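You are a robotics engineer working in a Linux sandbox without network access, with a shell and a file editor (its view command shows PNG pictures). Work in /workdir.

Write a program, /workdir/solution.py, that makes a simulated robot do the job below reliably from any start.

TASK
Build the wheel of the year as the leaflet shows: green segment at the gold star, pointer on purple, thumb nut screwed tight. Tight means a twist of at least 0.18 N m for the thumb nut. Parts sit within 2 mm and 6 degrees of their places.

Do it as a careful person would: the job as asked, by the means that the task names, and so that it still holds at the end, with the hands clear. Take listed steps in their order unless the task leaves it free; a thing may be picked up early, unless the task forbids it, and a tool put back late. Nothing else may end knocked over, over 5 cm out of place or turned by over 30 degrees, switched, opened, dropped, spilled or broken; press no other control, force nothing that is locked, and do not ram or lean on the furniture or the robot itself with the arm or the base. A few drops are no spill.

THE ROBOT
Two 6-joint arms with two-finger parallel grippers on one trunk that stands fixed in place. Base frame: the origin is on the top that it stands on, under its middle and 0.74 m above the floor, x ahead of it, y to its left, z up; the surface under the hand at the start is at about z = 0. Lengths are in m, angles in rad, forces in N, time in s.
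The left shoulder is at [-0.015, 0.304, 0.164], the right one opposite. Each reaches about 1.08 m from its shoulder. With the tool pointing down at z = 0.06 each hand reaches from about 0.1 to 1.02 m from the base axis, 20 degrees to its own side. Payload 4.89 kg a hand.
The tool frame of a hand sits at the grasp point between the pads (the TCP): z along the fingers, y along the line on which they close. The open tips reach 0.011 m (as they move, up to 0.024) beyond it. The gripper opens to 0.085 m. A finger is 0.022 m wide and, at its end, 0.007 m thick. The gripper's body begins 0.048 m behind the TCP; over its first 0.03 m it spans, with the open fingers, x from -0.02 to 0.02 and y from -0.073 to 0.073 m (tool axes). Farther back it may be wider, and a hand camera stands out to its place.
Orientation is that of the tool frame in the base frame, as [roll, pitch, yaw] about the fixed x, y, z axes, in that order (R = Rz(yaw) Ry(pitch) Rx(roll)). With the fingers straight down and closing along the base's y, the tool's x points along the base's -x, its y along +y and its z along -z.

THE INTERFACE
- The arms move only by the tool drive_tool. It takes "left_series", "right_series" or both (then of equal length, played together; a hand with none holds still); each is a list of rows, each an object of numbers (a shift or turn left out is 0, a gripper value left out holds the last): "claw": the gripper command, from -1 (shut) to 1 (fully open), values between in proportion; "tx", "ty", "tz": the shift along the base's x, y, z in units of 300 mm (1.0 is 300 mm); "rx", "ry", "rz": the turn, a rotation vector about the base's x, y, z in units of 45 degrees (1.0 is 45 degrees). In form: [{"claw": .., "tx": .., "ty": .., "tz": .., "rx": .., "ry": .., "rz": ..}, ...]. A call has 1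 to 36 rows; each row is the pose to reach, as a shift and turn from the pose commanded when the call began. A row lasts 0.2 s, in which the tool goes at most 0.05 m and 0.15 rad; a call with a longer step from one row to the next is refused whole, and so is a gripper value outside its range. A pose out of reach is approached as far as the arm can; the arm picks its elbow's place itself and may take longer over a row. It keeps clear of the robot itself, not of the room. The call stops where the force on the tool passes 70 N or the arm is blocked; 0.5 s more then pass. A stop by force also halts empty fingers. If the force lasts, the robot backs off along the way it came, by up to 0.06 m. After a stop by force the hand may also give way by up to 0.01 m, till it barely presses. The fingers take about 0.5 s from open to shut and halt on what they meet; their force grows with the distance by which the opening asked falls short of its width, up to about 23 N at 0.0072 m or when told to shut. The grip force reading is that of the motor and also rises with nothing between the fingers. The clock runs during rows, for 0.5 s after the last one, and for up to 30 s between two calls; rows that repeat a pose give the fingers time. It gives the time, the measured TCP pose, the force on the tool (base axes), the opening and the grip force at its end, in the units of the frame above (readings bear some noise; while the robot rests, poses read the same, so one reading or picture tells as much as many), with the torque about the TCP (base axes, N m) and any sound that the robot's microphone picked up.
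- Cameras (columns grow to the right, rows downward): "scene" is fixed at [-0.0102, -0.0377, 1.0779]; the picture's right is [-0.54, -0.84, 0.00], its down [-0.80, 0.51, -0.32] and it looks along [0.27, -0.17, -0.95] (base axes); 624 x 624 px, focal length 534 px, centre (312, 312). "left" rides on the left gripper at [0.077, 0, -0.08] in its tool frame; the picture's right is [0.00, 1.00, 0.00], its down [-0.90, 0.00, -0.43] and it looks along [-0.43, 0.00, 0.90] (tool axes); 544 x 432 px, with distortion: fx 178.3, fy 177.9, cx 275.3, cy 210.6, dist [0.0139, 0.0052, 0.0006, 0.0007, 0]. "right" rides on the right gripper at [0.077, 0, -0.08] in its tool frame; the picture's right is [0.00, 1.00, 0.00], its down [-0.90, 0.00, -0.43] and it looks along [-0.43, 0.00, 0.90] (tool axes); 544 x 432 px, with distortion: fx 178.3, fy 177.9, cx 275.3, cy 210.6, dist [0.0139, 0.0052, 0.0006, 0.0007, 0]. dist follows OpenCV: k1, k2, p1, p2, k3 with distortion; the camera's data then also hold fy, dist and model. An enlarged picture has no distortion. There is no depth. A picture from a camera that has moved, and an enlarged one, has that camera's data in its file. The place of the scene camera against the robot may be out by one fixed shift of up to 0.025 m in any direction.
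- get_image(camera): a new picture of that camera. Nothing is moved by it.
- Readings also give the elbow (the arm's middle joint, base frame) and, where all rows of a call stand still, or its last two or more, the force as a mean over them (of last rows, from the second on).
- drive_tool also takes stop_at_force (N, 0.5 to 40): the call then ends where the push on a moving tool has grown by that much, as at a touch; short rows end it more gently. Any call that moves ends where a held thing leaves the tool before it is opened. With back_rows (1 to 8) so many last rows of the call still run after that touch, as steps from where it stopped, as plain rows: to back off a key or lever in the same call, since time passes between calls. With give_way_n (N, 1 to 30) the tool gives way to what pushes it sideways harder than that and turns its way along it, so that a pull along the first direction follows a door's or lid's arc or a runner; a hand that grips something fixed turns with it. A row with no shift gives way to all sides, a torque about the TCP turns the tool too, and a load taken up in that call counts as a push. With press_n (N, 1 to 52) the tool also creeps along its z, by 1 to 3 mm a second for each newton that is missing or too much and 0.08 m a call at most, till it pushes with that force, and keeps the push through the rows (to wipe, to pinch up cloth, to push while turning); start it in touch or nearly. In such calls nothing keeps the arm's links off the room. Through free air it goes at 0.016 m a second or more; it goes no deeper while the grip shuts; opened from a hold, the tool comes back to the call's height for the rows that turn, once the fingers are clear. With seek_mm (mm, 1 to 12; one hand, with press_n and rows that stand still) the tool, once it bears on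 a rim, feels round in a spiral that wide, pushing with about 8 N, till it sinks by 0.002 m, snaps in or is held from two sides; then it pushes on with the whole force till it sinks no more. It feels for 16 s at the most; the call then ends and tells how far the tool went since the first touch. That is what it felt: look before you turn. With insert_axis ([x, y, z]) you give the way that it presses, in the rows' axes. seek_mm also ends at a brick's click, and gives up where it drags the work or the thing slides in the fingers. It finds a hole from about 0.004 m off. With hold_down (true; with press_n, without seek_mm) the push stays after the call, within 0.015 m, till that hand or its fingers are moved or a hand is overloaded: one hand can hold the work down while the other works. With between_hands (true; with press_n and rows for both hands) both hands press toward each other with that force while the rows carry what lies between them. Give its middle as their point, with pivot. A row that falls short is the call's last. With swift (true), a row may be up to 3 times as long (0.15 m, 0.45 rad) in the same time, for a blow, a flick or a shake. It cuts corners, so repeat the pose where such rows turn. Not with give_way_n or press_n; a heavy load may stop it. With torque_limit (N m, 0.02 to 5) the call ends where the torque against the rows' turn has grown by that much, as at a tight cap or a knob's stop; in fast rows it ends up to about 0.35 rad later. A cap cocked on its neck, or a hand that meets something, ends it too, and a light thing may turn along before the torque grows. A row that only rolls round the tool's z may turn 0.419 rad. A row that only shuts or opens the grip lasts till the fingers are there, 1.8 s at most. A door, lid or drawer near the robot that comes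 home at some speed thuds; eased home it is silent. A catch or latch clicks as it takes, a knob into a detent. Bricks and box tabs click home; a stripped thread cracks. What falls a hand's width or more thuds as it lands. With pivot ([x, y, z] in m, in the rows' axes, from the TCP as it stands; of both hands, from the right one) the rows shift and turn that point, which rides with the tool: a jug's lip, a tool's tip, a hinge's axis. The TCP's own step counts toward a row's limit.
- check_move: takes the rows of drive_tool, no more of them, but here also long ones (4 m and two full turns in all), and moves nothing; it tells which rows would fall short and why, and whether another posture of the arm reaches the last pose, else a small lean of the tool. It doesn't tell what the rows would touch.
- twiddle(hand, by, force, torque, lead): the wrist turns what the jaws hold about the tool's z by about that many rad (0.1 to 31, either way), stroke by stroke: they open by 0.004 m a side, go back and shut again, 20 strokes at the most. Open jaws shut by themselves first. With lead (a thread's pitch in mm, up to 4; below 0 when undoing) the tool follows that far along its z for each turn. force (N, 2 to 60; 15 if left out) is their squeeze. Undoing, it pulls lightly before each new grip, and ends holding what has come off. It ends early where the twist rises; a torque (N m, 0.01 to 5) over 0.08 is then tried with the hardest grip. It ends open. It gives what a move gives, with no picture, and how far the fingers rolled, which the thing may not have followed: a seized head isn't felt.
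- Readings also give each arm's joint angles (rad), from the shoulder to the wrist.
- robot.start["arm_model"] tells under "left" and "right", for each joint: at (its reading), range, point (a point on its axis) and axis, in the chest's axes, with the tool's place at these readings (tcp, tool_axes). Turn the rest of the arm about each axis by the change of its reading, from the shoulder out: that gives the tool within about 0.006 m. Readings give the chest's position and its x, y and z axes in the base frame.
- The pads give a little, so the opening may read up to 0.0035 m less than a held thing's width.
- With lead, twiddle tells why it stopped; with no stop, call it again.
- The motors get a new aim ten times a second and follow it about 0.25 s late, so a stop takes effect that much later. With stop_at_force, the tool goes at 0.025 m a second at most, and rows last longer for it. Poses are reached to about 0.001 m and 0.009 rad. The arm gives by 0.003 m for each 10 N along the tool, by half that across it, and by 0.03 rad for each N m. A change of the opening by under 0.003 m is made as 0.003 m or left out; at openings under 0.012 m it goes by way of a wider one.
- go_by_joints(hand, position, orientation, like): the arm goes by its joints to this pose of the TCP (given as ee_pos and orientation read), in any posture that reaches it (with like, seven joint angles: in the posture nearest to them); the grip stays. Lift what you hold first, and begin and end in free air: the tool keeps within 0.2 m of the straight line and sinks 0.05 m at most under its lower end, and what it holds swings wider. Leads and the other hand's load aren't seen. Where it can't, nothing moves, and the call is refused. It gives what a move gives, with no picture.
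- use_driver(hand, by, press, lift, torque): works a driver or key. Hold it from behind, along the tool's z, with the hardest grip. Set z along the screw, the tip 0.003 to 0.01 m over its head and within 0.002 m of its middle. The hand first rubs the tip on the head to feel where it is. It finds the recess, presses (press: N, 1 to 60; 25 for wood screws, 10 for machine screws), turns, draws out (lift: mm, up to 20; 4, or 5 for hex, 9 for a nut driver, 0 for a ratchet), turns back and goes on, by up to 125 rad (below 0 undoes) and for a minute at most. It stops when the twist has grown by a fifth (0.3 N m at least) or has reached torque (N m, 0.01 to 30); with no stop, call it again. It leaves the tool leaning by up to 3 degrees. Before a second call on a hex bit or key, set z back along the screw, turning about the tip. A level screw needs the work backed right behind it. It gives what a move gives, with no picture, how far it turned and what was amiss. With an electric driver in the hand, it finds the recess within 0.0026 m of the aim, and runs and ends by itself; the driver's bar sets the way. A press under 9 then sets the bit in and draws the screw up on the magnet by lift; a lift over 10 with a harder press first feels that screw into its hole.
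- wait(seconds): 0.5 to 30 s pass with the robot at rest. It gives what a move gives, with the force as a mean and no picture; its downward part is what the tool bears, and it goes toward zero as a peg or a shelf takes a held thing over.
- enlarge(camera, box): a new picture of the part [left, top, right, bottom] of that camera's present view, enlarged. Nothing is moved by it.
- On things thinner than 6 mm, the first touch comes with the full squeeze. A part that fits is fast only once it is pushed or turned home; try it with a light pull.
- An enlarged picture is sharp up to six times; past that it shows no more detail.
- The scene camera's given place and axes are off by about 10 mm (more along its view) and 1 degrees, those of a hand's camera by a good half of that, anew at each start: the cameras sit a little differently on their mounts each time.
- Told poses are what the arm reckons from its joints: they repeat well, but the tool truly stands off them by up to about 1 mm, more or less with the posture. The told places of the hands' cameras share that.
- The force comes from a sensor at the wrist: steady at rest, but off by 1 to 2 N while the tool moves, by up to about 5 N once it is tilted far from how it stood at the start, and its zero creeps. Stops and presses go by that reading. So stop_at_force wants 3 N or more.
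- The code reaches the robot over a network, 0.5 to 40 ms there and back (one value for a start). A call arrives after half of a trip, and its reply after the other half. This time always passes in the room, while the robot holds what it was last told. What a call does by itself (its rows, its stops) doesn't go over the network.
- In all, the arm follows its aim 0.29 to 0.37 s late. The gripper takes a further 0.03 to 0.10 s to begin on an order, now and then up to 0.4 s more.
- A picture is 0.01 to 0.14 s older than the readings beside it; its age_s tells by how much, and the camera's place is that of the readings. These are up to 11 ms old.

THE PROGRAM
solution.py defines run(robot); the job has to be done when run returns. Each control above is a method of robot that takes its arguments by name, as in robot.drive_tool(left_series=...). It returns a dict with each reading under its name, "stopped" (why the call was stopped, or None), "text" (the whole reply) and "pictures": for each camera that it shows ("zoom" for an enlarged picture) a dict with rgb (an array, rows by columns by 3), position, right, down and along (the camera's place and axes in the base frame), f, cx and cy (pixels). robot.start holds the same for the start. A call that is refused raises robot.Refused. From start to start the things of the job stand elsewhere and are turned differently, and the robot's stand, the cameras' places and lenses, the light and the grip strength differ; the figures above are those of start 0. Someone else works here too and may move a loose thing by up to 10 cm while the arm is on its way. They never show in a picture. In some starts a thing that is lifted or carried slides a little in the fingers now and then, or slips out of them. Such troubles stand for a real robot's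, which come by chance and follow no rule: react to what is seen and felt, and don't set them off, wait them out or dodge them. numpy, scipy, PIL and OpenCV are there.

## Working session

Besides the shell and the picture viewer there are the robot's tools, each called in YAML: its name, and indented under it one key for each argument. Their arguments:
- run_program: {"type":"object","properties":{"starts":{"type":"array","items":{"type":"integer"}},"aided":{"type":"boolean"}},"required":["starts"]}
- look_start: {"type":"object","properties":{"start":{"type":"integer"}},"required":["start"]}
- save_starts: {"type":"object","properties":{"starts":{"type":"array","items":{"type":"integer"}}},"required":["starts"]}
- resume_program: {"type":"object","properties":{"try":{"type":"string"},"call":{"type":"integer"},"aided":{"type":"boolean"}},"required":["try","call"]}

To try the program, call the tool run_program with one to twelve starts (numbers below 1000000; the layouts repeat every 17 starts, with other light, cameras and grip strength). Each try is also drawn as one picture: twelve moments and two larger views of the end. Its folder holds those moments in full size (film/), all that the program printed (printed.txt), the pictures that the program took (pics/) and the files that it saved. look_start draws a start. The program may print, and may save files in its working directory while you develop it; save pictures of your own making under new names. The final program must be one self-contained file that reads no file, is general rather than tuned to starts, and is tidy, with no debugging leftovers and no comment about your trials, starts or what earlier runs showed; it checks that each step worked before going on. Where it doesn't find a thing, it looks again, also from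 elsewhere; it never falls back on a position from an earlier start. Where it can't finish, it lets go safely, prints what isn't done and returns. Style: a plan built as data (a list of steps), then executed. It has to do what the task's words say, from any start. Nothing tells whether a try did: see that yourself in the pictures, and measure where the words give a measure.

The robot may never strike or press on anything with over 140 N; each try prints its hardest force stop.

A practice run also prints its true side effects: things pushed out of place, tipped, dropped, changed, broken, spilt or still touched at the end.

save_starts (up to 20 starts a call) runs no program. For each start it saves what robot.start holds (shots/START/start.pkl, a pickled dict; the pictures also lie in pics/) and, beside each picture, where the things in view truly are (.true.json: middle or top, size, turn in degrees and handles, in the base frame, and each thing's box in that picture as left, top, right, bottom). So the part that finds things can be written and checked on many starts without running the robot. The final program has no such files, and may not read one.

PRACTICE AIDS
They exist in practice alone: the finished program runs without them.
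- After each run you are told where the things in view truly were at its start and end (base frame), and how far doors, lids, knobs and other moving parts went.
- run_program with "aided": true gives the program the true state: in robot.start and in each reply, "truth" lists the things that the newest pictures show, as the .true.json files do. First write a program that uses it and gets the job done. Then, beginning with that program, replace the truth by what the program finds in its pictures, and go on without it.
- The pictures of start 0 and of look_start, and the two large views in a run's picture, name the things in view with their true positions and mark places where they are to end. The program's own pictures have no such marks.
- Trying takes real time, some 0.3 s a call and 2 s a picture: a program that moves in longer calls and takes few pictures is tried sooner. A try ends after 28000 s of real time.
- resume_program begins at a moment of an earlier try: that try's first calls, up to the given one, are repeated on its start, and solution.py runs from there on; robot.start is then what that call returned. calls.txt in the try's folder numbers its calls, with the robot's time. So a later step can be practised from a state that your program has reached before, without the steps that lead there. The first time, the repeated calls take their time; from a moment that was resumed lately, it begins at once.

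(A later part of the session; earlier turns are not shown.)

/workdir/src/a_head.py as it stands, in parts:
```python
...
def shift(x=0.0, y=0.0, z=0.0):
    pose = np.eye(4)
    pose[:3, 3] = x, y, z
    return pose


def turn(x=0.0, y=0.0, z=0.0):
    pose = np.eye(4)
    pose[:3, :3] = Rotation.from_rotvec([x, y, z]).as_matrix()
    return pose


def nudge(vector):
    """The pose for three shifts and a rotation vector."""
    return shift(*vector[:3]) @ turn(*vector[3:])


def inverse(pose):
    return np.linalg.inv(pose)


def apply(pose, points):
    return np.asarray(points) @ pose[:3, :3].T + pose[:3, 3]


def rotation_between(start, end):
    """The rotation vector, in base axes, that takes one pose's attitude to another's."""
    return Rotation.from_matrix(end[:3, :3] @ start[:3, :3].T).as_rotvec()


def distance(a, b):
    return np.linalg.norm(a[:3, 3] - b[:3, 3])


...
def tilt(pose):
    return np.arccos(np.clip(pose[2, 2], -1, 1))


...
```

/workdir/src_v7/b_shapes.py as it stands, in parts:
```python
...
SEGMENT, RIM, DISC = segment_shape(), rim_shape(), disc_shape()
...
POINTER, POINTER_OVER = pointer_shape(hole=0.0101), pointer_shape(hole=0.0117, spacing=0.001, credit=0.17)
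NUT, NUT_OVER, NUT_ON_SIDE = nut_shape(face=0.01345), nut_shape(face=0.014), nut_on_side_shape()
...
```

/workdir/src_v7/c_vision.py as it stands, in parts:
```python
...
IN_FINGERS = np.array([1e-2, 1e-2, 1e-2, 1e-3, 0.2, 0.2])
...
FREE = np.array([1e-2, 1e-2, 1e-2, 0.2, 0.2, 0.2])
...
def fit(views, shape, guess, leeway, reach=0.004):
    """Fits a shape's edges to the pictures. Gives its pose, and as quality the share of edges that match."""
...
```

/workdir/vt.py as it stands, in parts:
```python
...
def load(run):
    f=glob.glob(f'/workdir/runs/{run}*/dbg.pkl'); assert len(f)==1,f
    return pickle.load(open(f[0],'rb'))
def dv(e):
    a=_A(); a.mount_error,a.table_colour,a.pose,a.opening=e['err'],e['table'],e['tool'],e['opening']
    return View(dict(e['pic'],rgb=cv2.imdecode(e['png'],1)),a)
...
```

View /workdir/view/a.png

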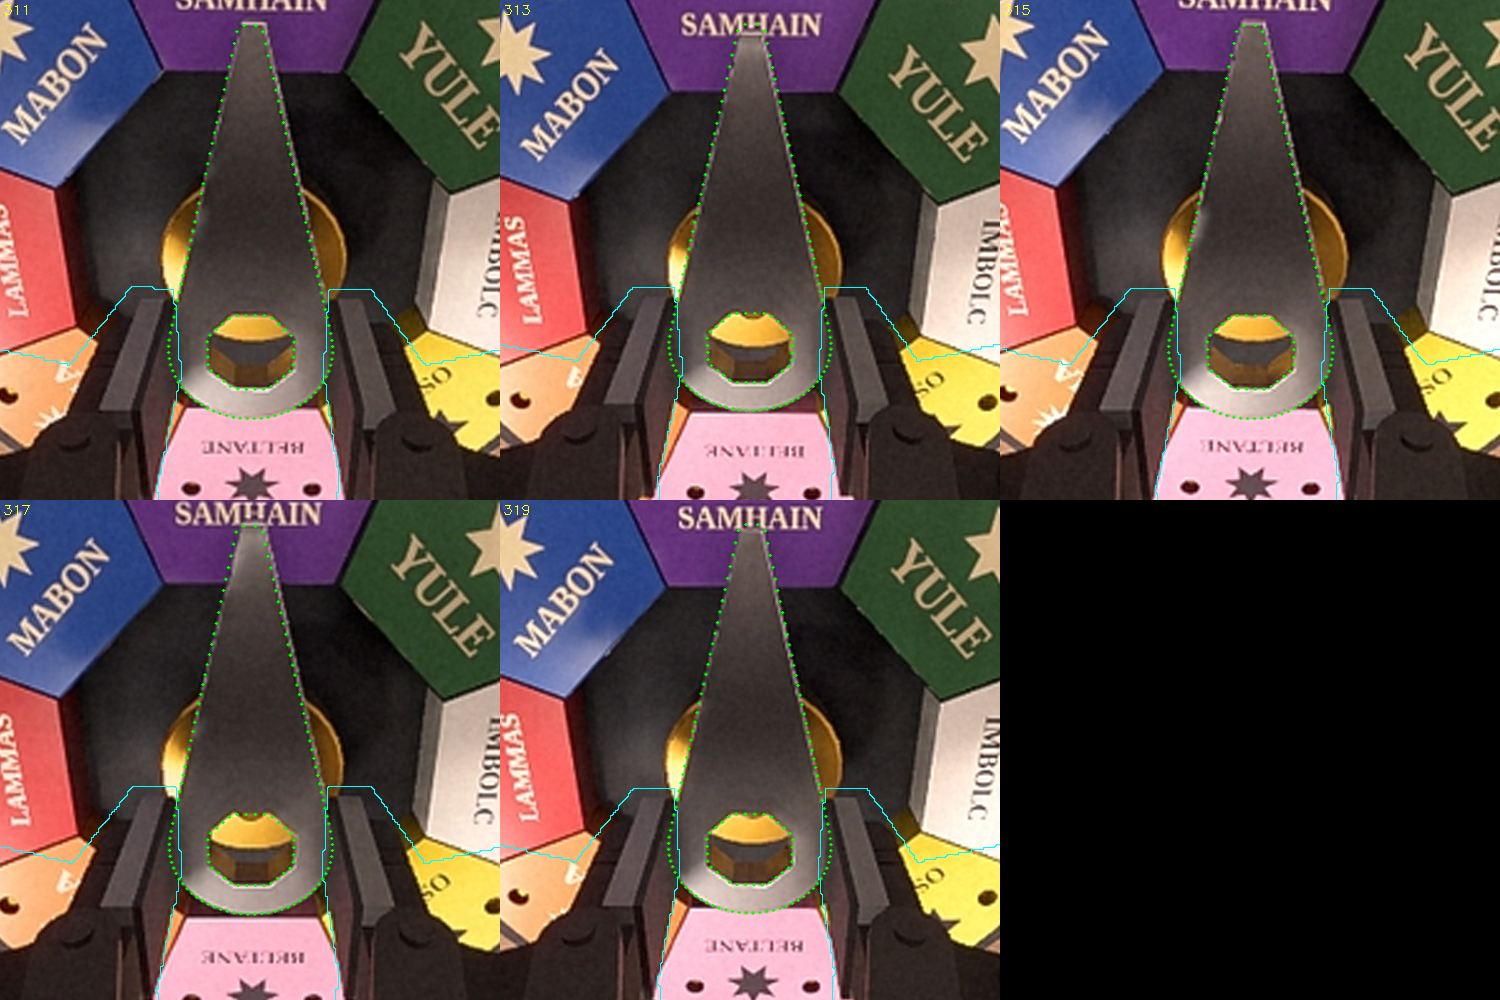

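run_program:
  starts: [1718,1719,1720,1721,1722,1723,1724,1725]

```text
start 1718: the program ran to its end; ended at 614 s after 293 calls; force stops 0; side effects: none; picture: runs/026_start1718/film.png
truly, at the start (base frame, m): slate disc middle [0.259, -0.042, 0.027], turned -94.0 degrees; yule segment middle [0.066, -0.197, 0.008], turned -71.0 degrees; imbolc segment middle [0.398, 0.305, 0.008], turned 57.0 degrees; ostara segment middle [0.416, -0.394, 0.008], turned 6.0 degrees; beltane segment middle [0.169, 0.16, 0.008], turned -100.0 degrees; litha segment middle [0.301, 0.171, 0.008], turned 78.0 degrees; lammas segment middle [0.237, -0.426, 0.008], turned 110.0 degrees; mabon segment middle [0.233, 0.327, 0.008], turned 6.0 degrees; samhain segment middle [0.31, -0.288, 0.008], turned -87.0 degrees; pointer middle [0.508, 0.207, 0.005], turned 115.0 degrees; thumb nut middle [0.391, -0.244, 0.009], turned -105.0 degrees; leaflet middle [0.573, -0.085, 0.133], turned -96.0 degrees; glitter jar middle [0.46, -0.6, 0.026], turned -90.0 degrees; pigment bottle middle [0.4, -0.67, 0.061], turned -90.0 degrees
truly, at the end (base frame, m): slate disc middle [0.258, -0.043, 0.027], turned -94.0 degrees; yule segment middle [0.335, -0.048, 0.024], turned -94.0 degrees; imbolc segment middle [0.308, -0.101, 0.024], turned -139.0 degrees; ostara segment middle [0.253, -0.119, 0.024], turned 176.0 degrees; beltane segment middle [0.2, -0.093, 0.024], turned 131.0 degrees; litha segment middle [0.181, -0.038, 0.024], turned 86.0 degrees; lammas segment middle [0.207, 0.015, 0.024], turned 41.0 degrees; mabon segment middle [0.263, 0.034, 0.024], turned -4.0 degrees; samhain segment middle [0.316, 0.008, 0.024], turned -49.0 degrees; pointer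 middle [0.276, -0.026, 0.038], turned -48.0 degrees; thumb nut middle [0.258, -0.043, 0.051], turned -126.0 degrees; journal middle [0.34, 0.541, 0.009], turned -101.0 degrees; glitter jar middle [0.46, -0.6, 0.026], turned -90.0 degrees; pigment bottle middle [0.32, -0.65, 0.061], turned -98.0 degrees; pigment bottle middle [0.4, -0.67, 0.061], turned -90.0 degrees; leaflet middle [0.573, -0.085, 0.133], turned -96.0 degrees
mount yellow - the part was not where it had been seen
The wheel is built: segments and pointer seen in place, thumb nut tight.

start 1719: the program ran to its end; ended at 660 s after 341 calls; force stops 0; side effects: none; picture: runs/026_start1719/film.png
truly, at the start (base frame, m): slate disc middle [0.341, -0.066, 0.027], turned -100.0 degrees; ostara segment middle [0.417, -0.439, 0.008], turned 117.0 degrees; beltane segment middle [0.142, 0.122, 0.008], turned -103.0 degrees; lammas segment middle [0.235, -0.453, 0.008], turned 106.0 degrees; mabon segment middle [0.191, 0.225, 0.008], turned 147.0 degrees; samhain segment middle [0.324, -0.273, 0.008], turned -151.0 degrees; pointer middle [0.471, 0.179, 0.005], turned -145.0 degrees; thumb nut middle [0.478, -0.285, 0.009], turned -129.0 degrees; leaflet middle [0.623, -0.121, 0.133], turned -91.0 degrees; glitter jar middle [0.51, -0.6, 0.026], turned -90.0 degrees; pigment bottle middle [0.45, -0.67, 0.061], turned -90.0 degrees; pigment bottle middle [0.37, -0.65, 0.061], turned -98.0 degrees
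truly, at the end (base frame, m): slate disc middle [0.34, -0.067, 0.027], turned -100.0 degrees; yule segment middle [0.415, -0.081, 0.024], turned -100.0 degrees; imbolc segment middle [0.384, -0.13, 0.024], turned -146.0 degrees; ostara segment middle [0.326, -0.142, 0.024], turned 169.0 degrees; beltane segment middle [0.277, -0.11, 0.024], turned 124.0 degrees; litha segment middle [0.264, -0.053, 0.024], turned 79.0 degrees; lammas segment middle [0.297, -0.003, 0.024], turned 35.0 degrees; mabon segment middle [0.354, 0.009, 0.024], turned -10.0 degrees; samhain segment middle [0.403, -0.023, 0.024], turned -56.0 degrees; pointer middle [0.36, -0.053, 0.038], turned -55.0 degrees; thumb nut middle [0.34, -0.067, 0.051], turned -155.0 degrees; journal middle [0.39, 0.54, 0.009], turned -101.0 degrees; pigment bottle middle [0.37, -0.65, 0.061], turned -98.0 degrees; glitter jar middle [0.51, -0.6, 0.026], turned -90.0 degrees; pigment bottle middle [0.45, -0.67, 0.061], turned -90.0 degrees; leaflet middle [0.623, -0.121, 0.133], turned -91.0 degrees
mount yellow - the part has slipped from the fingers
The wheel is built: segments and pointer seen in place, thumb nut tight.

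start 1720: the program ran to its end; ended at 677 s after 333 calls; force stops 0; side effects: none; picture: runs/026_start1720/film.png
truly, at the start (base frame, m): slate disc middle [0.27, 0.055, 0.027], turned -93.0 degrees; yule segment middle [0.223, -0.154, 0.008], turned 68.0 degrees; imbolc segment middle [0.376, 0.364, 0.008], turned -130.0 degrees; ostara segment middle [0.312, -0.263, 0.008], turned 38.0 degrees; beltane segment middle [0.085, 0.235, 0.008], turned 2.0 degrees; litha segment middle [0.332, 0.248, 0.008], turned -93.0 degrees; lammas segment middle [0.022, -0.193, 0.008], turned 30.0 degrees; samhain segment middle [0.387, -0.159, 0.008], turned -80.0 degrees; pointer middle [0.483, 0.283, 0.005], turned -39.0 degrees; thumb nut middle [0.42, -0.262, 0.009], turned -60.0 degrees; leaflet middle [0.629, -0.018, 0.133], turned -106.0 degrees
truly, at the end (base frame, m): slate disc middle [0.267, 0.057, 0.027], turned -94.0 degrees; yule segment middle [0.344, 0.052, 0.024], turned -94.0 degrees; imbolc segment middle [0.318, -0.001, 0.024], turned -139.0 degrees; ostara segment middle [0.262, -0.019, 0.024], turned 176.0 degrees; beltane segment middle [0.21, 0.007, 0.024], turned 131.0 degrees; litha segment middle [0.191, 0.063, 0.024], turned 86.0 degrees; lammas segment middle [0.217, 0.115, 0.024], turned 40.0 degrees; mabon segment middle [0.273, 0.134, 0.024], turned -4.0 degrees; samhain segment middle [0.326, 0.108, 0.024], turned -49.0 degrees; pointer middle [0.286, 0.074, 0.038], turned -49.0 degrees; thumb nut middle [0.267, 0.057, 0.051], turned -87.0 degrees; pigment bottle middle [0.37, -0.55, 0.061], turned -98.0 degrees; pigment bottle middle [0.45, -0.57, 0.061], turned -90.0 degrees; glitter jar middle [0.51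, -0.5, 0.026], turned -90.0 degrees; journal middle [0.39, 0.64, 0.009], turned -101.0 degrees
The wheel is built: segments and pointer seen in place, thumb nut tight.

start 1721: the program ran to its end; ended at 598 s after 284 calls; force stops 0; side effects: none; picture: runs/026_start1721/film.png
truly, at the start (base frame, m): slate disc middle [0.282, -0.014, 0.027], turned -83.0 degrees; yule segment middle [0.17, -0.221, 0.008], turned -83.0 degrees; imbolc segment middle [0.34, 0.427, 0.008], turned 41.0 degrees; ostara segment middle [0.355, -0.343, 0.008], turned 166.0 degrees; beltane segment middle [0.186, 0.19, 0.008], turned -113.0 degrees; litha segment middle [0.337, 0.21, 0.008], turned -5.0 degrees; lammas segment middle [0.242, -0.373, 0.008], turned -44.0 degrees; samhain segment middle [0.297, -0.229, 0.008], turned -5.0 degrees; pointer middle [0.433, 0.22, 0.005], turned -176.0 degrees; thumb nut middle [0.471, -0.239, 0.009], turned 136.0 degrees; leaflet middle [0.599, 0.102, 0.133], turned -87.0 degrees; glitter jar middle [0.51, -0.55, 0.026], turned -90.0 degrees; pigment bottle middle [0.45, -0.62, 0.061], turned -90.0 degrees; pigment bottle middle [0.37, -0.6, 0.061], turned -98.0 degrees
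truly, at the end (base frame, m): slate disc middle [0.28, -0.016, 0.027], turned -83.0 degrees; yule segment middle [0.357, -0.007, 0.024], turned -84.0 degrees; imbolc segment middle [0.34, -0.064, 0.024], turned -128.0 degrees; ostara segment middle [0.289, -0.092, 0.024], turned -173.0 degrees; beltane segment middle [0.233, -0.076, 0.024], turned 141.0 degrees; litha segment middle [0.204, -0.025, 0.024], turned 97.0 degrees; lammas segment middle [0.22, 0.032, 0.024], turned 52.0 degrees; mabon segment middle [0.271, 0.061, 0.024], turned 7.0 degrees; samhain segment middle [0.328, 0.045, 0.024], turned -38.0 degrees; pointer middle [0.295, 0.004, 0.038], turned -37.0 degrees; thumb nut middle [0.28, -0.016, 0.051], turned 122.0 degrees; pigment bottle middle [0.37, -0.6, 0.061], turned -98.0 degrees; glitter jar middle [0.51, -0.55, 0.026], turned -90.0 degrees; pigment bottle middle [0.45, -0.62, 0.061], turned -90.0 degrees; journal middle [0.39, 0.59, 0.009], turned -101.0 degrees; leaflet middle [0.599, 0.102, 0.133], turned -87.0 degrees
mount pointer - the part was not where it had been seen
The wheel is built: segments and pointer seen in place, thumb nut tight.

start 1722: the program ran to its end; ended at 624 s after 301 calls; force stops 0; side effects: none; picture: runs/026_start1722/film.png
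truly, at the start (base frame, m): slate disc middle [0.335, -0.105, 0.027], turned -87.0 degrees; yule segment middle [0.24, -0.3, 0.008], turned -82.0 degrees; imbolc segment middle [0.285, 0.22, 0.008], turned 8.0 degrees; ostara segment middle [0.233, -0.527, 0.008], turned 82.0 degrees; beltane segment middle [0.167, 0.105, 0.008], turned -105.0 degrees; litha segment middle [0.297, 0.147, 0.008], turned 178.0 degrees; lammas segment middle [0.208, -0.401, 0.008], turned -122.0 degrees; mabon segment middle [0.122, 0.229, 0.008], turned 113.0 degrees; samhain segment middle [0.42, -0.313, 0.008], turned -75.0 degrees; pointer middle [0.452, 0.125, 0.005], turned -155.0 degrees; thumb nut middle [0.385, -0.413, 0.009], turned -157.0 degrees; pigment bottle middle [0.37, -0.7, 0.061], turned -98.0 degrees; pigment bottle middle [0.45, -0.72, 0.061], turned -90.0 degrees; leaflet middle [0.63, -0.135, 0.133], turned -84.0 degrees; glitter jar middle [0.51, -0.65, 0.026], turned -90.0 degrees
truly, at the end (base frame, m): slate disc middle [0.331, -0.106, 0.027], turned -87.0 degrees; yule segment middle [0.408, -0.101, 0.024], turned -87.0 degrees; imbolc segment middle [0.389, -0.157, 0.024], turned -131.0 degrees; ostara segment middle [0.336, -0.183, 0.024], turned -177.0 degrees; beltane segment middle [0.28, -0.164, 0.024], turned 138.0 degrees; litha segment middle [0.255, -0.111, 0.024], turned 93.0 degrees; lammas segment middle [0.273, -0.055, 0.024], turned 48.0 degrees; mabon segment middle [0.326, -0.029, 0.024], turned 4.0 degrees; samhain segment middle [0.382, -0.049, 0.024], turned -41.0 degrees; pointer middle [0.347, -0.088, 0.038], turned -42.0 degrees; thumb nut middle [0.331, -0.106, 0.051], turned -161.0 degrees; journal middle [0.39, 0.491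, 0.009], turned -101.0 degrees; leaflet middle [0.63, -0.135, 0.133], turned -84.0 degrees; pigment bottle middle [0.37, -0.7, 0.061], turned -98.0 degrees; glitter jar middle [0.51, -0.65, 0.026], turned -90.0 degrees
The wheel is built: segments and pointer seen in place, thumb nut tight.

start 1723: the program ran to its end; ended at 705 s after 370 calls; force stops 0; side effects: none; picture: runs/026_start1723/film.png
truly, at the start (base frame, m): slate disc middle [0.314, 0.083, 0.027], turned -83.0 degrees; yule segment middle [0.128, -0.148, 0.008], turned 161.0 degrees; imbolc segment middle [0.447, 0.456, 0.008], turned -52.0 degrees; ostara segment middle [0.517, -0.149, 0.008], turned 2.0 degrees; beltane segment middle [0.115, 0.26, 0.008], turned 51.0 degrees; litha segment middle [0.306, 0.292, 0.008], turned -73.0 degrees; lammas segment middle [0.133, -0.291, 0.008], turned -68.0 degrees; mabon segment middle [0.213, 0.389, 0.008], turned 20.0 degrees; samhain segment middle [0.272, -0.144, 0.008], turned 100.0 degrees; pointer middle [0.463, 0.338, 0.005], turned -174.0 degrees; thumb nut middle [0.442, -0.119, 0.009], turned -83.0 degrees; leaflet middle [0.665, 0.141, 0.133], turned -83.0 degrees; glitter jar middle [0.51, -0.45, 0.026], turned -90.0 degrees
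truly, at the end (base frame, m): slate disc middle [0.313, 0.082, 0.027], turned -83.0 degrees; yule segment middle [0.389, 0.091, 0.024], turned -83.0 degrees; imbolc segment middle [0.373, 0.034, 0.024], turned -128.0 degrees; ostara segment middle [0.321, 0.005, 0.024], turned -173.0 degrees; beltane segment middle [0.265, 0.021, 0.024], turned 142.0 degrees; litha segment middle [0.236, 0.073, 0.024], turned 97.0 degrees; lammas segment middle [0.252, 0.129, 0.024], turned 52.0 degrees; mabon segment middle [0.303, 0.158, 0.024], turned 7.0 degrees; samhain segment middle [0.36, 0.142, 0.024], turned -39.0 degrees; pointer middle [0.327, 0.101, 0.038], turned -38.0 degrees; thumb nut middle [0.313, 0.082, 0.051], turned -96.0 degrees; pigment bottle middle [0.37, -0.5, 0.061], turned -98.0 degrees; pigment bottle middle [0.45, -0.52, 0.061], turned -90.0 degrees; glitter jar middle [0.51, -0.45, 0.026], turned -90.0 degrees
mount green - the part has slipped from the fingers
mount white - the part was not where it had been seen
mount white - the part has slipped from the fingers
mount orange - the part has slipped from the fingers
The wheel is built: segments and pointer seen in place, thumb nut tight.

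start 1724: the program ran to its end; ended at 627 s after 297 calls; force stops 0; side effects: none; picture: runs/026_start1724/film.png
truly, at the start (base frame, m): slate disc middle [0.271, 0.01, 0.027], turned -87.0 degrees; yule segment middle [0.195, -0.209, 0.008], turned -82.0 degrees; imbolc segment middle [0.383, 0.314, 0.008], turned 4.0 degrees; ostara segment middle [0.491, -0.299, 0.008], turned 74.0 degrees; beltane segment middle [0.161, 0.213, 0.008], turned 152.0 degrees; litha segment middle [0.455, 0.108, 0.008], turned -70.0 degrees; lammas segment middle [0.177, -0.338, 0.008], turned 30.0 degrees; mabon segment middle [0.139, 0.298, 0.008], turned 6.0 degrees; samhain segment middle [0.359, -0.221, 0.008], turned -106.0 degrees; pointer middle [0.428, 0.215, 0.005], turned 91.0 degrees; thumb nut middle [0.443, -0.164, 0.009], turned 131.0 degrees; leaflet middle [0.641, 0.043, 0.133], turned -84.0 degrees; glitter jar middle [0.51, -0.55, 0.026], turned -90.0 degrees
truly, at the end (base frame, m): slate disc middle [0.27, 0.009, 0.027], turned -87.0 degrees; yule segment middle [0.347, 0.013, 0.024], turned -87.0 degrees; imbolc segment middle [0.327, -0.042, 0.024], turned -132.0 degrees; ostara segment middle [0.274, -0.068, 0.024], turned -177.0 degrees; beltane segment middle [0.219, -0.048, 0.024], turned 138.0 degrees; litha segment middle [0.193, 0.005, 0.024], turned 93.0 degrees; lammas segment middle [0.213, 0.06, 0.024], turned 48.0 degrees; mabon segment middle [0.266, 0.086, 0.024], turned 3.0 degrees; samhain segment middle [0.321, 0.066, 0.024], turned -42.0 degrees; pointer middle [0.286, 0.027, 0.038], turned -42.0 degrees; thumb nut middle [0.27, 0.009, 0.051], turned 118.0 degrees; pigment bottle middle [0.37,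 -0.6, 0.061], turned -98.0 degrees; glitter jar middle [0.51, -0.55, 0.026], turned -90.0 degrees; pigment bottle middle [0.45, -0.62, 0.061], turned -90.0 degrees; journal middle [0.39, 0.59, 0.009], turned -101.0 degrees
The wheel is built: segments and pointer seen in place, thumb nut tight.

start 1725: the program ran to its end; ended at 623 s after 312 calls; force stops 0; side effects: none; picture: runs/026_start1725/film.png
truly, at the start (base frame, m): slate disc middle [0.361, 0.009, 0.027], turned -90.0 degrees; yule segment middle [0.104, -0.155, 0.008], turned -108.0 degrees; imbolc segment middle [0.384, 0.357, 0.008], turned -63.0 degrees; ostara segment middle [0.453, -0.334, 0.008], turned -150.0 degrees; litha segment middle [0.311, 0.235, 0.008], turned -72.0 degrees; lammas segment middle [0.151, -0.31, 0.008], turned -78.0 degrees; mabon segment middle [0.191, 0.43, 0.008], turned -11.0 degrees; samhain segment middle [0.367, -0.198, 0.008], turned -105.0 degrees; pointer middle [0.461, 0.246, 0.005], turned 147.0 degrees; thumb nut middle [0.452, -0.198, 0.009], turned 23.0 degrees; leaflet middle [0.675, 0.03, 0.133], turned -95.0 degrees; glitter jar middle [0.51, -0.55, 0.026], turned -90.0 degrees
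truly, at the end (base frame, m): slate disc middle [0.36, 0.008, 0.027], turned -90.0 degrees; yule segment middle [0.437, 0.008, 0.024], turned -90.0 degrees; imbolc segment middle [0.414, -0.047, 0.024], turned -135.0 degrees; ostara segment middle [0.359, -0.069, 0.024], turned 180.0 degrees; beltane segment middle [0.305, -0.046, 0.024], turned 135.0 degrees; litha segment middle [0.283, 0.009, 0.024], turned 90.0 degrees; lammas segment middle [0.306, 0.063, 0.024], turned 45.0 degrees; mabon segment middle [0.361, 0.086, 0.024], turned -1.0 degrees; samhain segment middle [0.414, 0.062, 0.024], turned -46.0 degrees; pointer middle [0.377, 0.026, 0.038], turned -46.0 degrees; thumb nut middle [0.36, 0.008, 0.051], turned 0.0 degrees; pigment bottle middle [0.37, -0.6, 0.061], turned -98.0 degrees; glitter jar middle [0.51, -0.55, 0.026], turned -90.0 degrees; pigment bottle middle [0.45, -0.62, 0.061], turned -90.0 degrees; journal middle [0.39, 0.59, 0.009], turned -101.0 degrees
The wheel is built: segments and pointer seen in place, thumb nut tight.
```

```bash
cd /workdir; cat > chk.py <<'E'
# rows: start, then x y turn (mm, deg) of disc, 8 segments, pointer, nut (z all 24/38/51 as listed)
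import sys,numpy as np
for l in sys.stdin:
    if not l.strip(): continue
    v=l.split(); a=np.array(v[1:],float).reshape(-1,3); d=a[0]; w=lambda x:(x+180)%360-180
    u=lambda t:np.array([np.cos(np.radians(t)),np.sin(np.radians(t))])
    t0=d[2]+np.mean([w(a[1+i,2]+45*i-d[2]) for i in range(8)])
    e=[np.linalg.norm(a[1+i,:2]-d[:2]-77*u(t0+90-45*i)) for i in range(8)]
    r=[abs(w(a[1+i,2]-d[2]+45*i)) for i in range(8)]
    print(v[0],'segments max %.1f mm %.0f deg'%(max(e),max(r)),'| pointer %.1f mm %.0f deg'%(np.linalg.norm(a[9,:2]-d[:2]-24.2*u(a[9,2]+90)),abs(w(a[9,2]-d[2]-45))),'| nut %.1f mm'%np.linalg.norm(a[10,:2]-d[:2]))
E
python3 chk.py <<'E'
1709 339 -7 -94 415 -12 -93 390 -64 -139 334 -83 176 281 -58 132 262 -2 86 288 51 41 343 70 -3 396 44 -49 357 9 -49 339 -7 0
1710 285 11 -90 362 11 -90 339 -44 -135 285 -66 180 231 -44 135 208 11 90 231 65 45 286 88 0 340 65 -46 303 28 -45 285 11 0
1711 288 0 -98 364 -10 -98 334 -61 -143 278 -76 172 227 -46 127 212 11 82 242 62 37 299 77 -8 350 46 -53 308 15 -53 288 0 0
1712 274 -21 -80 349 -7 -80 337 -65 -125 287 -97 -170 230 -84 145 198 -34 100 210 23 55 261 55 10 318 42 -35 287 -1 -35 274 -21 0
1713 266 48 -90 343 48 -90 320 -6 -135 266 -29 -180 211 -6 135 189 49 90 211 103 45 266 125 0 320 103 -45 283 66 -45 266 48 0
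1714 277 -8 -87 354 -4 -87 334 -59 -131 281 -85 -177 226 -66 138 200 -13 93 219 43 49 272 68 4 328 49 -42 293 10 -42 277 -8 0
1715 225 0 -97 302 -9 -97 273 -60 -142 216 -76 173 165 -47 128 149 10 82 178 61 38 235 77 -7 286 48 -52 245 15 -52 225 0 0
1716 326 -49 -92 403 -51 -92 380 -105 -137 325 -126 179 271 -103 133 250 -48 89 274 6 44 329 28 -2 382 3 -47 344 -32 -46 326 -49 0
1717 277 -92 -94 354 -97 -94 328 -150 -138 272 -169 176 219 -143 131 200 -87 86 226 -34 41 282 -15 -4 335 -42 -48 295 -76 -49 277 -92 0
1718 258 -43 -94 335 -48 -94 308 -101 -139 253 -119 176 200 -93 131 181 -38 86 207 15 41 263 34 -4 316 8 -49 276 -26 -48 258 -43 0
1719 340 -67 -100 415 -81 -100 384 -130 -146 326 -142 169 277 -110 124 264 -53 79 297 -3 35 354 9 -10 403 -23 -56 360 -53 -55 340 -67 0
1720 267 57 -94 344 52 -94 318 -1 -139 262 -19 176 210 7 131 191 63 86 217 115 40 273 134 -4 326 108 -49 286 74 -49 267 57 0
1721 280 -16 -83 357 -7 -84 340 -64 -128 289 -92 -173 233 -76 141 204 -25 97 220 32 52 271 61 7 328 45 -38 295 4 -37 280 -16 0
1722 331 -106 -87 408 -101 -87 389 -157 -131 336 -183 -177 280 -164 138 255 -111 93 273 -55 48 326 -29 4 382 -49 -41 347 -88 -42 331 -106 0
1723 313 82 -83 389 91 -83 373 34 -128 321 5 -173 265 21 142 236 73 97 252 129 52 303 158 7 360 142 -39 327 101 -38 313 82 0
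1724 270 9 -87 347 13 -87 327 -42 -132 274 -68 -177 219 -48 138 193 5 93 213 60 48 266 86 3 321 66 -42 286 27 -42 270 9 0
1725 360 8 -90 437 8 -90 414 -47 -135 359 -69 180 305 -46 135 283 9 90 306 63 45 361 86 -1 414 62 -46 377 26 -46 360 8 0
E
cat slips.py; python3 - <<'E'
from vt import *
L=load('024_start212')['log']
for e in L:
    if e['tag']=='line_up': print(e['t'],[ (f[0],round(f[3],2)) for f in e['fits']], e['truth']['pointer']); 
E
```

```text
1709 segments max 0.9 mm 1 deg | pointer 0.3 mm 0 deg | nut 0.0 mm
1710 segments max 0.9 mm 1 deg | pointer 0.9 mm 0 deg | nut 0.0 mm
1711 segments max 0.8 mm 0 deg | pointer 0.8 mm 0 deg | nut 0.0 mm
1712 segments max 1.0 mm 0 deg | pointer 0.9 mm 0 deg | nut 0.0 mm
1713 segments max 1.0 mm 0 deg | pointer 0.9 mm 0 deg | nut 0.0 mm
1714 segments max 1.0 mm 1 deg | pointer 0.2 mm 0 deg | nut 0.0 mm
1715 segments max 1.1 mm 1 deg | pointer 0.9 mm 0 deg | nut 0.0 mm
1716 segments max 1.5 mm 1 deg | pointer 0.6 mm 1 deg | nut 0.0 mm
1717 segments max 0.8 mm 1 deg | pointer 0.3 mm 0 deg | nut 0.0 mm
1718 segments max 0.9 mm 0 deg | pointer 0.8 mm 1 deg | nut 0.0 mm
1719 segments max 0.8 mm 1 deg | pointer 0.2 mm 0 deg | nut 0.0 mm
1720 segments max 1.3 mm 1 deg | pointer 1.3 mm 0 deg | nut 0.0 mm
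1721 segments max 0.8 mm 1 deg | pointer 0.8 mm 1 deg | nut 0.0 mm
1722 segments max 1.0 mm 1 deg | pointer 0.2 mm 0 deg | nut 0.0 mm
1723 segments max 1.3 mm 1 deg | pointer 0.9 mm 0 deg | nut 0.0 mm
1724 segments max 0.6 mm 0 deg | pointer 0.2 mm 0 deg | nut 0.0 mm
1725 segments max 1.2 mm 1 deg | pointer 1.3 mm 1 deg | nut 0.0 mm
import glob,re,collections
import numpy as np
lifts=collections.Counter(); rows=[]
for f in sorted(glob.glob('runs/0[12]*/log.txt')):
    if f[5:8] in('023',): continue
    name=None; disc=None; pick=None; L=open(f).read().split('\n')
    for i,l in enumerate(L):
        m=re.search(r'== (mount|upset) (\w+)',l)
        if m: name=m[2]
        m=re.search(r'fit_disc DISC q=\S+ \[(\S+), (\S+),',l) or re.search(r'disc \[(\S+), (\S+),',l)
        if m: disc=np.array([float(m[1]),float(m[2])])
        if 'set_opening/pick' in l:
            pick=np.array(eval(re.search(r'\[.*?\]',l)[0])); t0=float(l.split()[0]); lifts[name if name in('pointer','nut') else 'seg']+=1
        if 'left the tool' in l and ' drive ' in l and pick is not None:
            p=np.array(eval(re.search(r'\[.*?\]',l)[0]))
            rows.append((f[5:17],name,l.split()[3],round(float(l.split()[0])-t0,1),round(np.linalg.norm(p[:2]-pick[:2])),round(p[2]),round(np.linalg.norm(p[:2]-disc))))
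print(lifts)
for r in rows: print(*r)
print(len(rows), sum(r[-1]<60 for r in rows))
99.4 [('SEGMENT', np.float64(0.85)), ('DISC', np.float64(0.59))] {'name': 'pointer', 'centre': [0.461, 0.246, 0.005], 'size': [0.035, 0.083, 0.01], 'yaw': 147.0, 'tilt': 0, 'foot_top_z': [0.0, 0.01]}
130.7 [('SEGMENT', np.float64(0.95)), ('DISC', np.float64(0.51))] {'name': 'pointer', 'centre': [0.461, 0.246, 0.005], 'size': [0.035, 0.083, 0.01], 'yaw': 147.0, 'tilt': 0, 'foot_top_z': [0.0, 0.01]}
154.9 [('SEGMENT', np.float64(0.93)), ('DISC', np.float64(0.74))] {'name': 'pointer', 'centre': [0.461, 0.246, 0.005], 'size': [0.035, 0.083, 0.01], 'yaw': 147.0, 'tilt': 0, 'foot_top_z': [0.0, 0.01]}
188.7 [('SEGMENT', np.float64(0.95)), ('DISC', np.float64(0.74))] {'name': 'pointer', 'centre': [0.461, 0.246, 0.005], 'size': [0.035, 0.083, 0.01], 'yaw': 147.0, 'tilt': 0, 'foot_top_z': [0.0, 0.01]}
223.1 [('SEGMENT', np.float64(0.92)), ('DISC', np.float64(0.71))] {'name': 'pointer', 'centre': [0.461, 0.246, 0.005], 'size': [0.035, 0.083, 0.01], 'yaw': 147.0, 'tilt': 0, 'foot_top_z': [0.0, 0.01]}
304.1 [('SEGMENT', np.float64(0.94)), ('DISC', np.float64(0.81))] {'name': 'pointer', 'centre': [0.461, 0.246, 0.005], 'size': [0.035, 0.083, 0.01], 'yaw': 147.0, 'tilt': 0, 'foot_top_z': [0.0, 0.01]}
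340.2 [('SEGMENT', np.float64(0.99)), ('DISC', np.float64(0.76))] {'name': 'pointer', 'centre': [0.461, 0.246, 0.005], 'size': [0.035, 0.083, 0.01], 'yaw': 147.0, 'tilt': 0, 'foot_top_z': [0.0, 0.01]}
341.6 [('SEGMENT', np.float64(0.98)), ('DISC', np.float64(0.76))] {'name': 'pointer', 'centre': [0.461, 0.246, 0.005], 'size': [0.035, 0.083, 0.01], 'yaw': 147.0, 'tilt': 0, 'foot_top_z': [0.0, 0.01]}
362.8 [('SEGMENT', np.float64(0.76)), ('DISC', np.float64(0.62))] {'name': 'pointer', 'centre': [0.461, 0.246, 0.005], 'size': [0.035, 0.083, 0.01], 'yaw': 147.0, 'tilt': 0, 'foot_top_z': [0.0, 0.01]}
397.8 [('POINTER', np.float64(0.88)), ('DISC', np.float64(0.83))] {'name': 'pointer', 'centre': [0.379, 0.027, 0.067], 'size': [0.035, 0.083, 0.01], 'yaw': -45.0, 'tilt': 0, 'foot_top_z': [0.062, 0.072]}
399.2 [('POINTER', np.float64(0.87)), ('DISC', np.float64(0.88))] {'name': 'pointer', 'centre': [0.377, 0.025, 0.065], 'size': [0.035, 0.083, 0.01], 'yaw': -46.0, 'tilt': 0, 'foot_top_z': [0.06, 0.07]}
400.7 [('POINTER', np.float64(0.85)), ('DISC', np.float64(0.9))] {'name': 'pointer', 'centre': [0.38, 0.028, 0.068], 'size': [0.035, 0.083, 0.01], 'yaw': -46.0, 'tilt': 2, 'foot_top_z': [0.062, 0.075]}
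424.9 [('NUT', np.float64(0.87)), ('DISC', np.float64(0.87))] {'name': 'pointer', 'centre': [0.379, 0.026, 0.038], 'size': [0.035, 0.083, 0.01], 'yaw': -46.0, 'tilt': 0, 'foot_top_z': [0.033, 0.043]}
```

```bash
cd /workdir; cat > t28.py <<'E'
from vt import *
import sys
from multiprocessing import Pool
SH={'SEGMENT':SEGMENT,'POINTER':POINTER,'NUT':NUT}
def job(f):
    out=[]
    for e in pickle.load(open(f,'rb'))['log']:
        if e['tag']!='line_up' or not e['fits'] or e['fits'][0][0] not in SH: continue
        nm,guess,_,_=e['fits'][0]; sh=SH[nm]; v=dv(e)
        c=np.r_[sh.outline.min(0)/2+sh.outline.max(0)/2,sh.height/2]
        t=min(e['truth'].values(),key=lambda t:np.linalg.norm(np.array(t['centre'])-apply(guess,c)) if t['name']!='slate disc' else 9)
        gs=[shift(z=-s)@guess@turn(y=k) for s,k in product((0,0.004,0.008),(0,-0.2,0.2))]
        fits=[fit([v],sh,g,FREE if sh is NUT else IN_FINGERS,r) for g,r in product(gs,(0.002,0.006))]
        out.append((f[14:28],e['t'],nm,guess,fits,np.array(t['centre']),t['tilt'],c,e['tool']))
    return out
fs=[f for r in ('015','018','021','024') for f in sorted(glob.glob(f'/workdir/runs/{r}*/dbg.pkl'))]
with Pool(4) as p: R=sum(p.map(job,fs),[])
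pickle.dump(R,open('hold.pkl','wb')); print(len(R))
E
nproc; time OMP_NUM_THREADS=1 python3 t28.py; python3 slips.py | tail -70
```

```text
2
397
Counter({'seg': 615, 'nut': 236, 'pointer': 190})
010_start26/ blue travel/put_back 6.9 0 46 361
010_start26/ pointer travel/place 1.3 3 84 1
011_start22/ yellow travel/place 1.8 49 68 409
013_start28/ green pick/fetch 1.2 0 48 363
013_start32/ yellow travel/place 1.7 0 48 318
013_start32/ blue pick/fetch 1.3 0 47 346
013_start33/ orange travel/place 2.8 20 71 196
014_start18/ green pick/fetch 1.2 1 70 69
014_start18/ yellow pick/fetch 1.5 0 48 387
014_start18/ red travel/_drop_place 2.6 38 81 346
014_start23/ white travel/place 3.9 187 72 210
014_start23/ yellow travel/place 2.9 66 72 88
015_start44/ red travel/place 2.7 49 72 216
015_start46/ blue pick/fetch 1.3 0 48 275
015_start47/ blue travel/place 3.3 104 72 249
015_start47/ pointer travel/place 2.9 30 88 222
015_start48/ orange travel/place 3.0 29 72 185
018_start54/ pointer travel/place 2.8 36 88 254
018_start60/ white pick/fetch 1.3 0 48 377
018_start67/ green travel/place 2.7 76 71 175
018_start67/ red pick/fetch 1.2 0 48 258
019_start17/ nut travel/visit 5.2 1 74 300
019_start22/ nut travel/visit 7.7 5 52 283
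019_start22/ nut travel/visit 2.5 0 74 301
019_start54/ pointer pick/move 1.2 0 50 258
019_start54/ pointer travel/place 5.3 258 88 1
019_start54/ nut travel/place 3.5 119 89 186
020_start18/ orange travel/place 2.7 75 71 173
020_start18/ blue pick/fetch 1.1 0 48 367
020_start18/ nut travel/visit 2.5 1 74 302
020_start20/ nut pick/turn_over 1.9 1 52 286
020_start23/ green travel/place 6.3 356 67 77
020_start23/ nut travel/visit 4.7 3 70 288
020_start26/ red pick/fetch 1.2 0 48 321
020_start26/ pointer travel/visit 5.9 7 117 281
020_start26/ nut travel/visit 7.1 2 52 300
020_start26/ nut travel/place 2.6 24 88 317
020_start32/ yellow travel/place 3.8 156 72 163
020_start32/ pointer travel/visit 4.7 104 51 299
020_start32/ nut travel/visit 2.5 0 76 287
020_start32/ nut travel/visit 2.9 0 76 287
020_start32/ nut travel/visit 5.7 41 74 307
021_start18/ pointer pick/move 1.1 0 50 260
021_start18/ pointer travel/place 2.5 29 87 226
021_start18/ nut travel/visit 4.4 4 340 239
021_start28/ pointer travel/visit 4.2 3 117 287
021_start32/ nut travel/place 2.9 67 88 237
021_start33/ nut travel/visit 2.5 0 109 205
021_start48/ nut travel/visit 10.5 405 181 298
022_start70/ pink travel/place 3.4 76 72 204
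022_start70/ purple pick/fetch 1.6 0 57 148
022_start75/ nut set_opening/pick 0.0 0 70 43
022_start75/ nut set_opening/pick 0.0 0 66 41
022_start81/ red pick/fetch 1.3 1 48 181
022_start83/ purple pick/fetch 1.3 1 79 93
022_start83/ pointer travel/_drop_place 2.7 0 119 355
022_start83/ nut pick/move 1.0 2 82 33
022_start83/ nut travel/visit 3.1 43 106 80
022_start83/ nut pick/move 1.0 1 82 45
024_start204 blue travel/place 4.3 234 71 120
024_start204 blue pick/fetch 1.4 0 51 169
024_start208 red pick/fetch 1.4 1 48 361
024_start208 red pick/fetch 1.5 0 48 365
024_start208 purple travel/place 2.9 86 72 152
64 6
real	0m47.275s
user	1m25.689s
sys	0m1.328s
```

```bash
cd /workdir; cat > t29.py <<'E'
from vt import *
R=pickle.load(open('hold.pkl','rb'))
def ev(name,sel):
    for nm in ('SEGMENT','POINTER','NUT'):
        E=[]
        for r in R:
            if r[2]!=nm: continue
            p,q=sel(r); d=(apply(p,r[7])-r[5])*1000
            # error in the tool's x, y, z
            E.append(np.r_[r[8][:3,:3].T@d, np.degrees(tilt(p))-r[6], q])
        E=np.array(E); xy=np.linalg.norm(E[:,:2],axis=1)
        print(f'{name:14}{nm:8}',len(E),'mean',E[:,:3].mean(0),'sd',E[:,:4].std(0),'xy>1.8:',(xy>1.8).sum(),'max %.1f'%xy.max(),'z max %.1f'%abs(E[:,2]).max(),'qmin %.2f'%E[:,4].min())
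ev('now',lambda r:max(r[4],key=lambda f:f[1]))
for k,cap in ((20,.003),(30,.003),(50,.003),(30,.005)):
    ev(f'pen{k},{cap}',lambda r:max(r[4],key=lambda f:f[1]-k*min(distance(f[0],r[3]),cap)))
def med(r,m):
    b=max(f[1] for f in r[4]); fs=[f for f in r[4] if f[1]>b-m]
    vs=np.array([np.r_[(inverse(r[3])@f[0])[:3,3],rotation_between(np.eye(4),inverse(r[3])@f[0])] for f in fs])
    return r[3]@nudge(vs.mean(0)),b
for m in (0.03,0.06): ev(f'mean{m}',lambda r:med(r,m))
ev('guess',lambda r:(r[3],1))
E
python3 t29.py
```

```text
now           SEGMENT  284 mean [ 0.22 -0.01  0.11] sd [0.64 0.67 0.43 0.34] xy>1.8: 7 max 2.0 z max 1.5 qmin 0.69
now           POINTER  61 mean [ 1.05 -0.11 -0.44] sd [ 1.32  0.56  1.55 31.95] xy>1.8: 26 max 3.3 z max 3.7 qmin 0.79
now           NUT      52 mean [-0.25  0.15  0.29] sd [0.8  0.73 0.49 0.47] xy>1.8: 4 max 2.0 z max 1.4 qmin 0.87
pen20,0.003   SEGMENT  284 mean [ 0.22 -0.01  0.11] sd [0.64 0.67 0.43 0.34] xy>1.8: 7 max 2.0 z max 1.5 qmin 0.69
pen20,0.003   POINTER  61 mean [ 1.13 -0.09 -0.56] sd [ 1.31  0.56  1.53 31.94] xy>1.8: 28 max 3.3 z max 3.7 qmin 0.79
pen20,0.003   NUT      52 mean [-0.25  0.15  0.29] sd [0.8  0.72 0.48 0.47] xy>1.8: 4 max 2.0 z max 1.4 qmin 0.87
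pen30,0.003   SEGMENT  284 mean [ 0.22 -0.01  0.11] sd [0.64 0.67 0.43 0.34] xy>1.8: 7 max 2.0 z max 1.5 qmin 0.69
pen30,0.003   POINTER  61 mean [ 1.15 -0.09 -0.59] sd [ 1.3   0.55  1.51 31.94] xy>1.8: 27 max 3.3 z max 3.7 qmin 0.79
pen30,0.003   NUT      52 mean [-0.25  0.15  0.29] sd [0.8  0.72 0.48 0.47] xy>1.8: 4 max 2.0 z max 1.4 qmin 0.87
pen50,0.003   SEGMENT  284 mean [ 0.22 -0.01  0.11] sd [0.64 0.67 0.43 0.34] xy>1.8: 7 max 2.0 z max 1.5 qmin 0.69
pen50,0.003   POINTER  61 mean [ 1.1  -0.09 -0.52] sd [ 1.31  0.54  1.48 31.94] xy>1.8: 26 max 3.3 z max 3.7 qmin 0.79
pen50,0.003   NUT      52 mean [-0.25  0.15  0.29] sd [0.8  0.72 0.48 0.47] xy>1.8: 4 max 2.0 z max 1.4 qmin 0.87
pen30,0.005   SEGMENT  284 mean [ 0.22 -0.01  0.11] sd [0.64 0.67 0.43 0.34] xy>1.8: 7 max 2.0 z max 1.5 qmin 0.69
pen30,0.005   POINTER  61 mean [ 1.15 -0.09 -0.58] sd [ 1.3   0.55  1.51 31.94] xy>1.8: 27 max 3.3 z max 3.7 qmin 0.79
pen30,0.005   NUT      52 mean [-0.25  0.15  0.29] sd [0.8  0.72 0.49 0.47] xy>1.8: 4 max 2.0 z max 1.4 qmin 0.87
mean0.03      SEGMENT  284 mean [ 0.22 -0.01  0.11] sd [0.64 0.67 0.43 0.34] xy>1.8: 7 max 2.0 z max 1.6 qmin 0.69
mean0.03      POINTER  61 mean [ 1.14 -0.09 -0.56] sd [ 1.29  0.55  1.5  31.95] xy>1.8: 27 max 3.3 z max 3.7 qmin 0.79
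mean0.03      NUT      52 mean [-0.26  0.15  0.3 ] sd [0.79 0.73 0.49 0.47] xy>1.8: 4 max 2.0 z max 1.4 qmin 0.87
mean0.06      SEGMENT  284 mean [ 0.22 -0.01  0.11] sd [0.64 0.67 0.43 0.34] xy>1.8: 7 max 2.0 z max 1.6 qmin 0.69
mean0.06      POINTER  61 mean [ 1.31 -0.07 -0.83] sd [ 1.08  0.54  1.07 31.94] xy>1.8: 25 max 3.3 z max 3.5 qmin 0.79
mean0.06      NUT      52 mean [-0.26  0.15  0.3 ] sd [0.79 0.73 0.49 0.5 ] xy>1.8: 4 max 2.0 z max 1.4 qmin 0.87
guess         SEGMENT  284 mean [ 0.15  0.01 -0.24] sd [0.86 0.62 1.27 0.3 ] xy>1.8: 13 max 4.1 z max 8.2 qmin 1.00
guess         POINTER  61 mean [ 0.72 -0.06 -0.3 ] sd [ 1.18  0.56  1.16 31.87] xy>1.8: 14 max 3.9 z max 3.5 qmin 1.00
guess         NUT      52 mean [-0.1   0.14  0.03] sd [0.8  0.62 0.71 0.36] xy>1.8: 2 max 1.9 z max 3.4 qmin 1.00
```

```bash
cd /workdir; cmp solution.py final_1.py && echo same
```

```text
same
```

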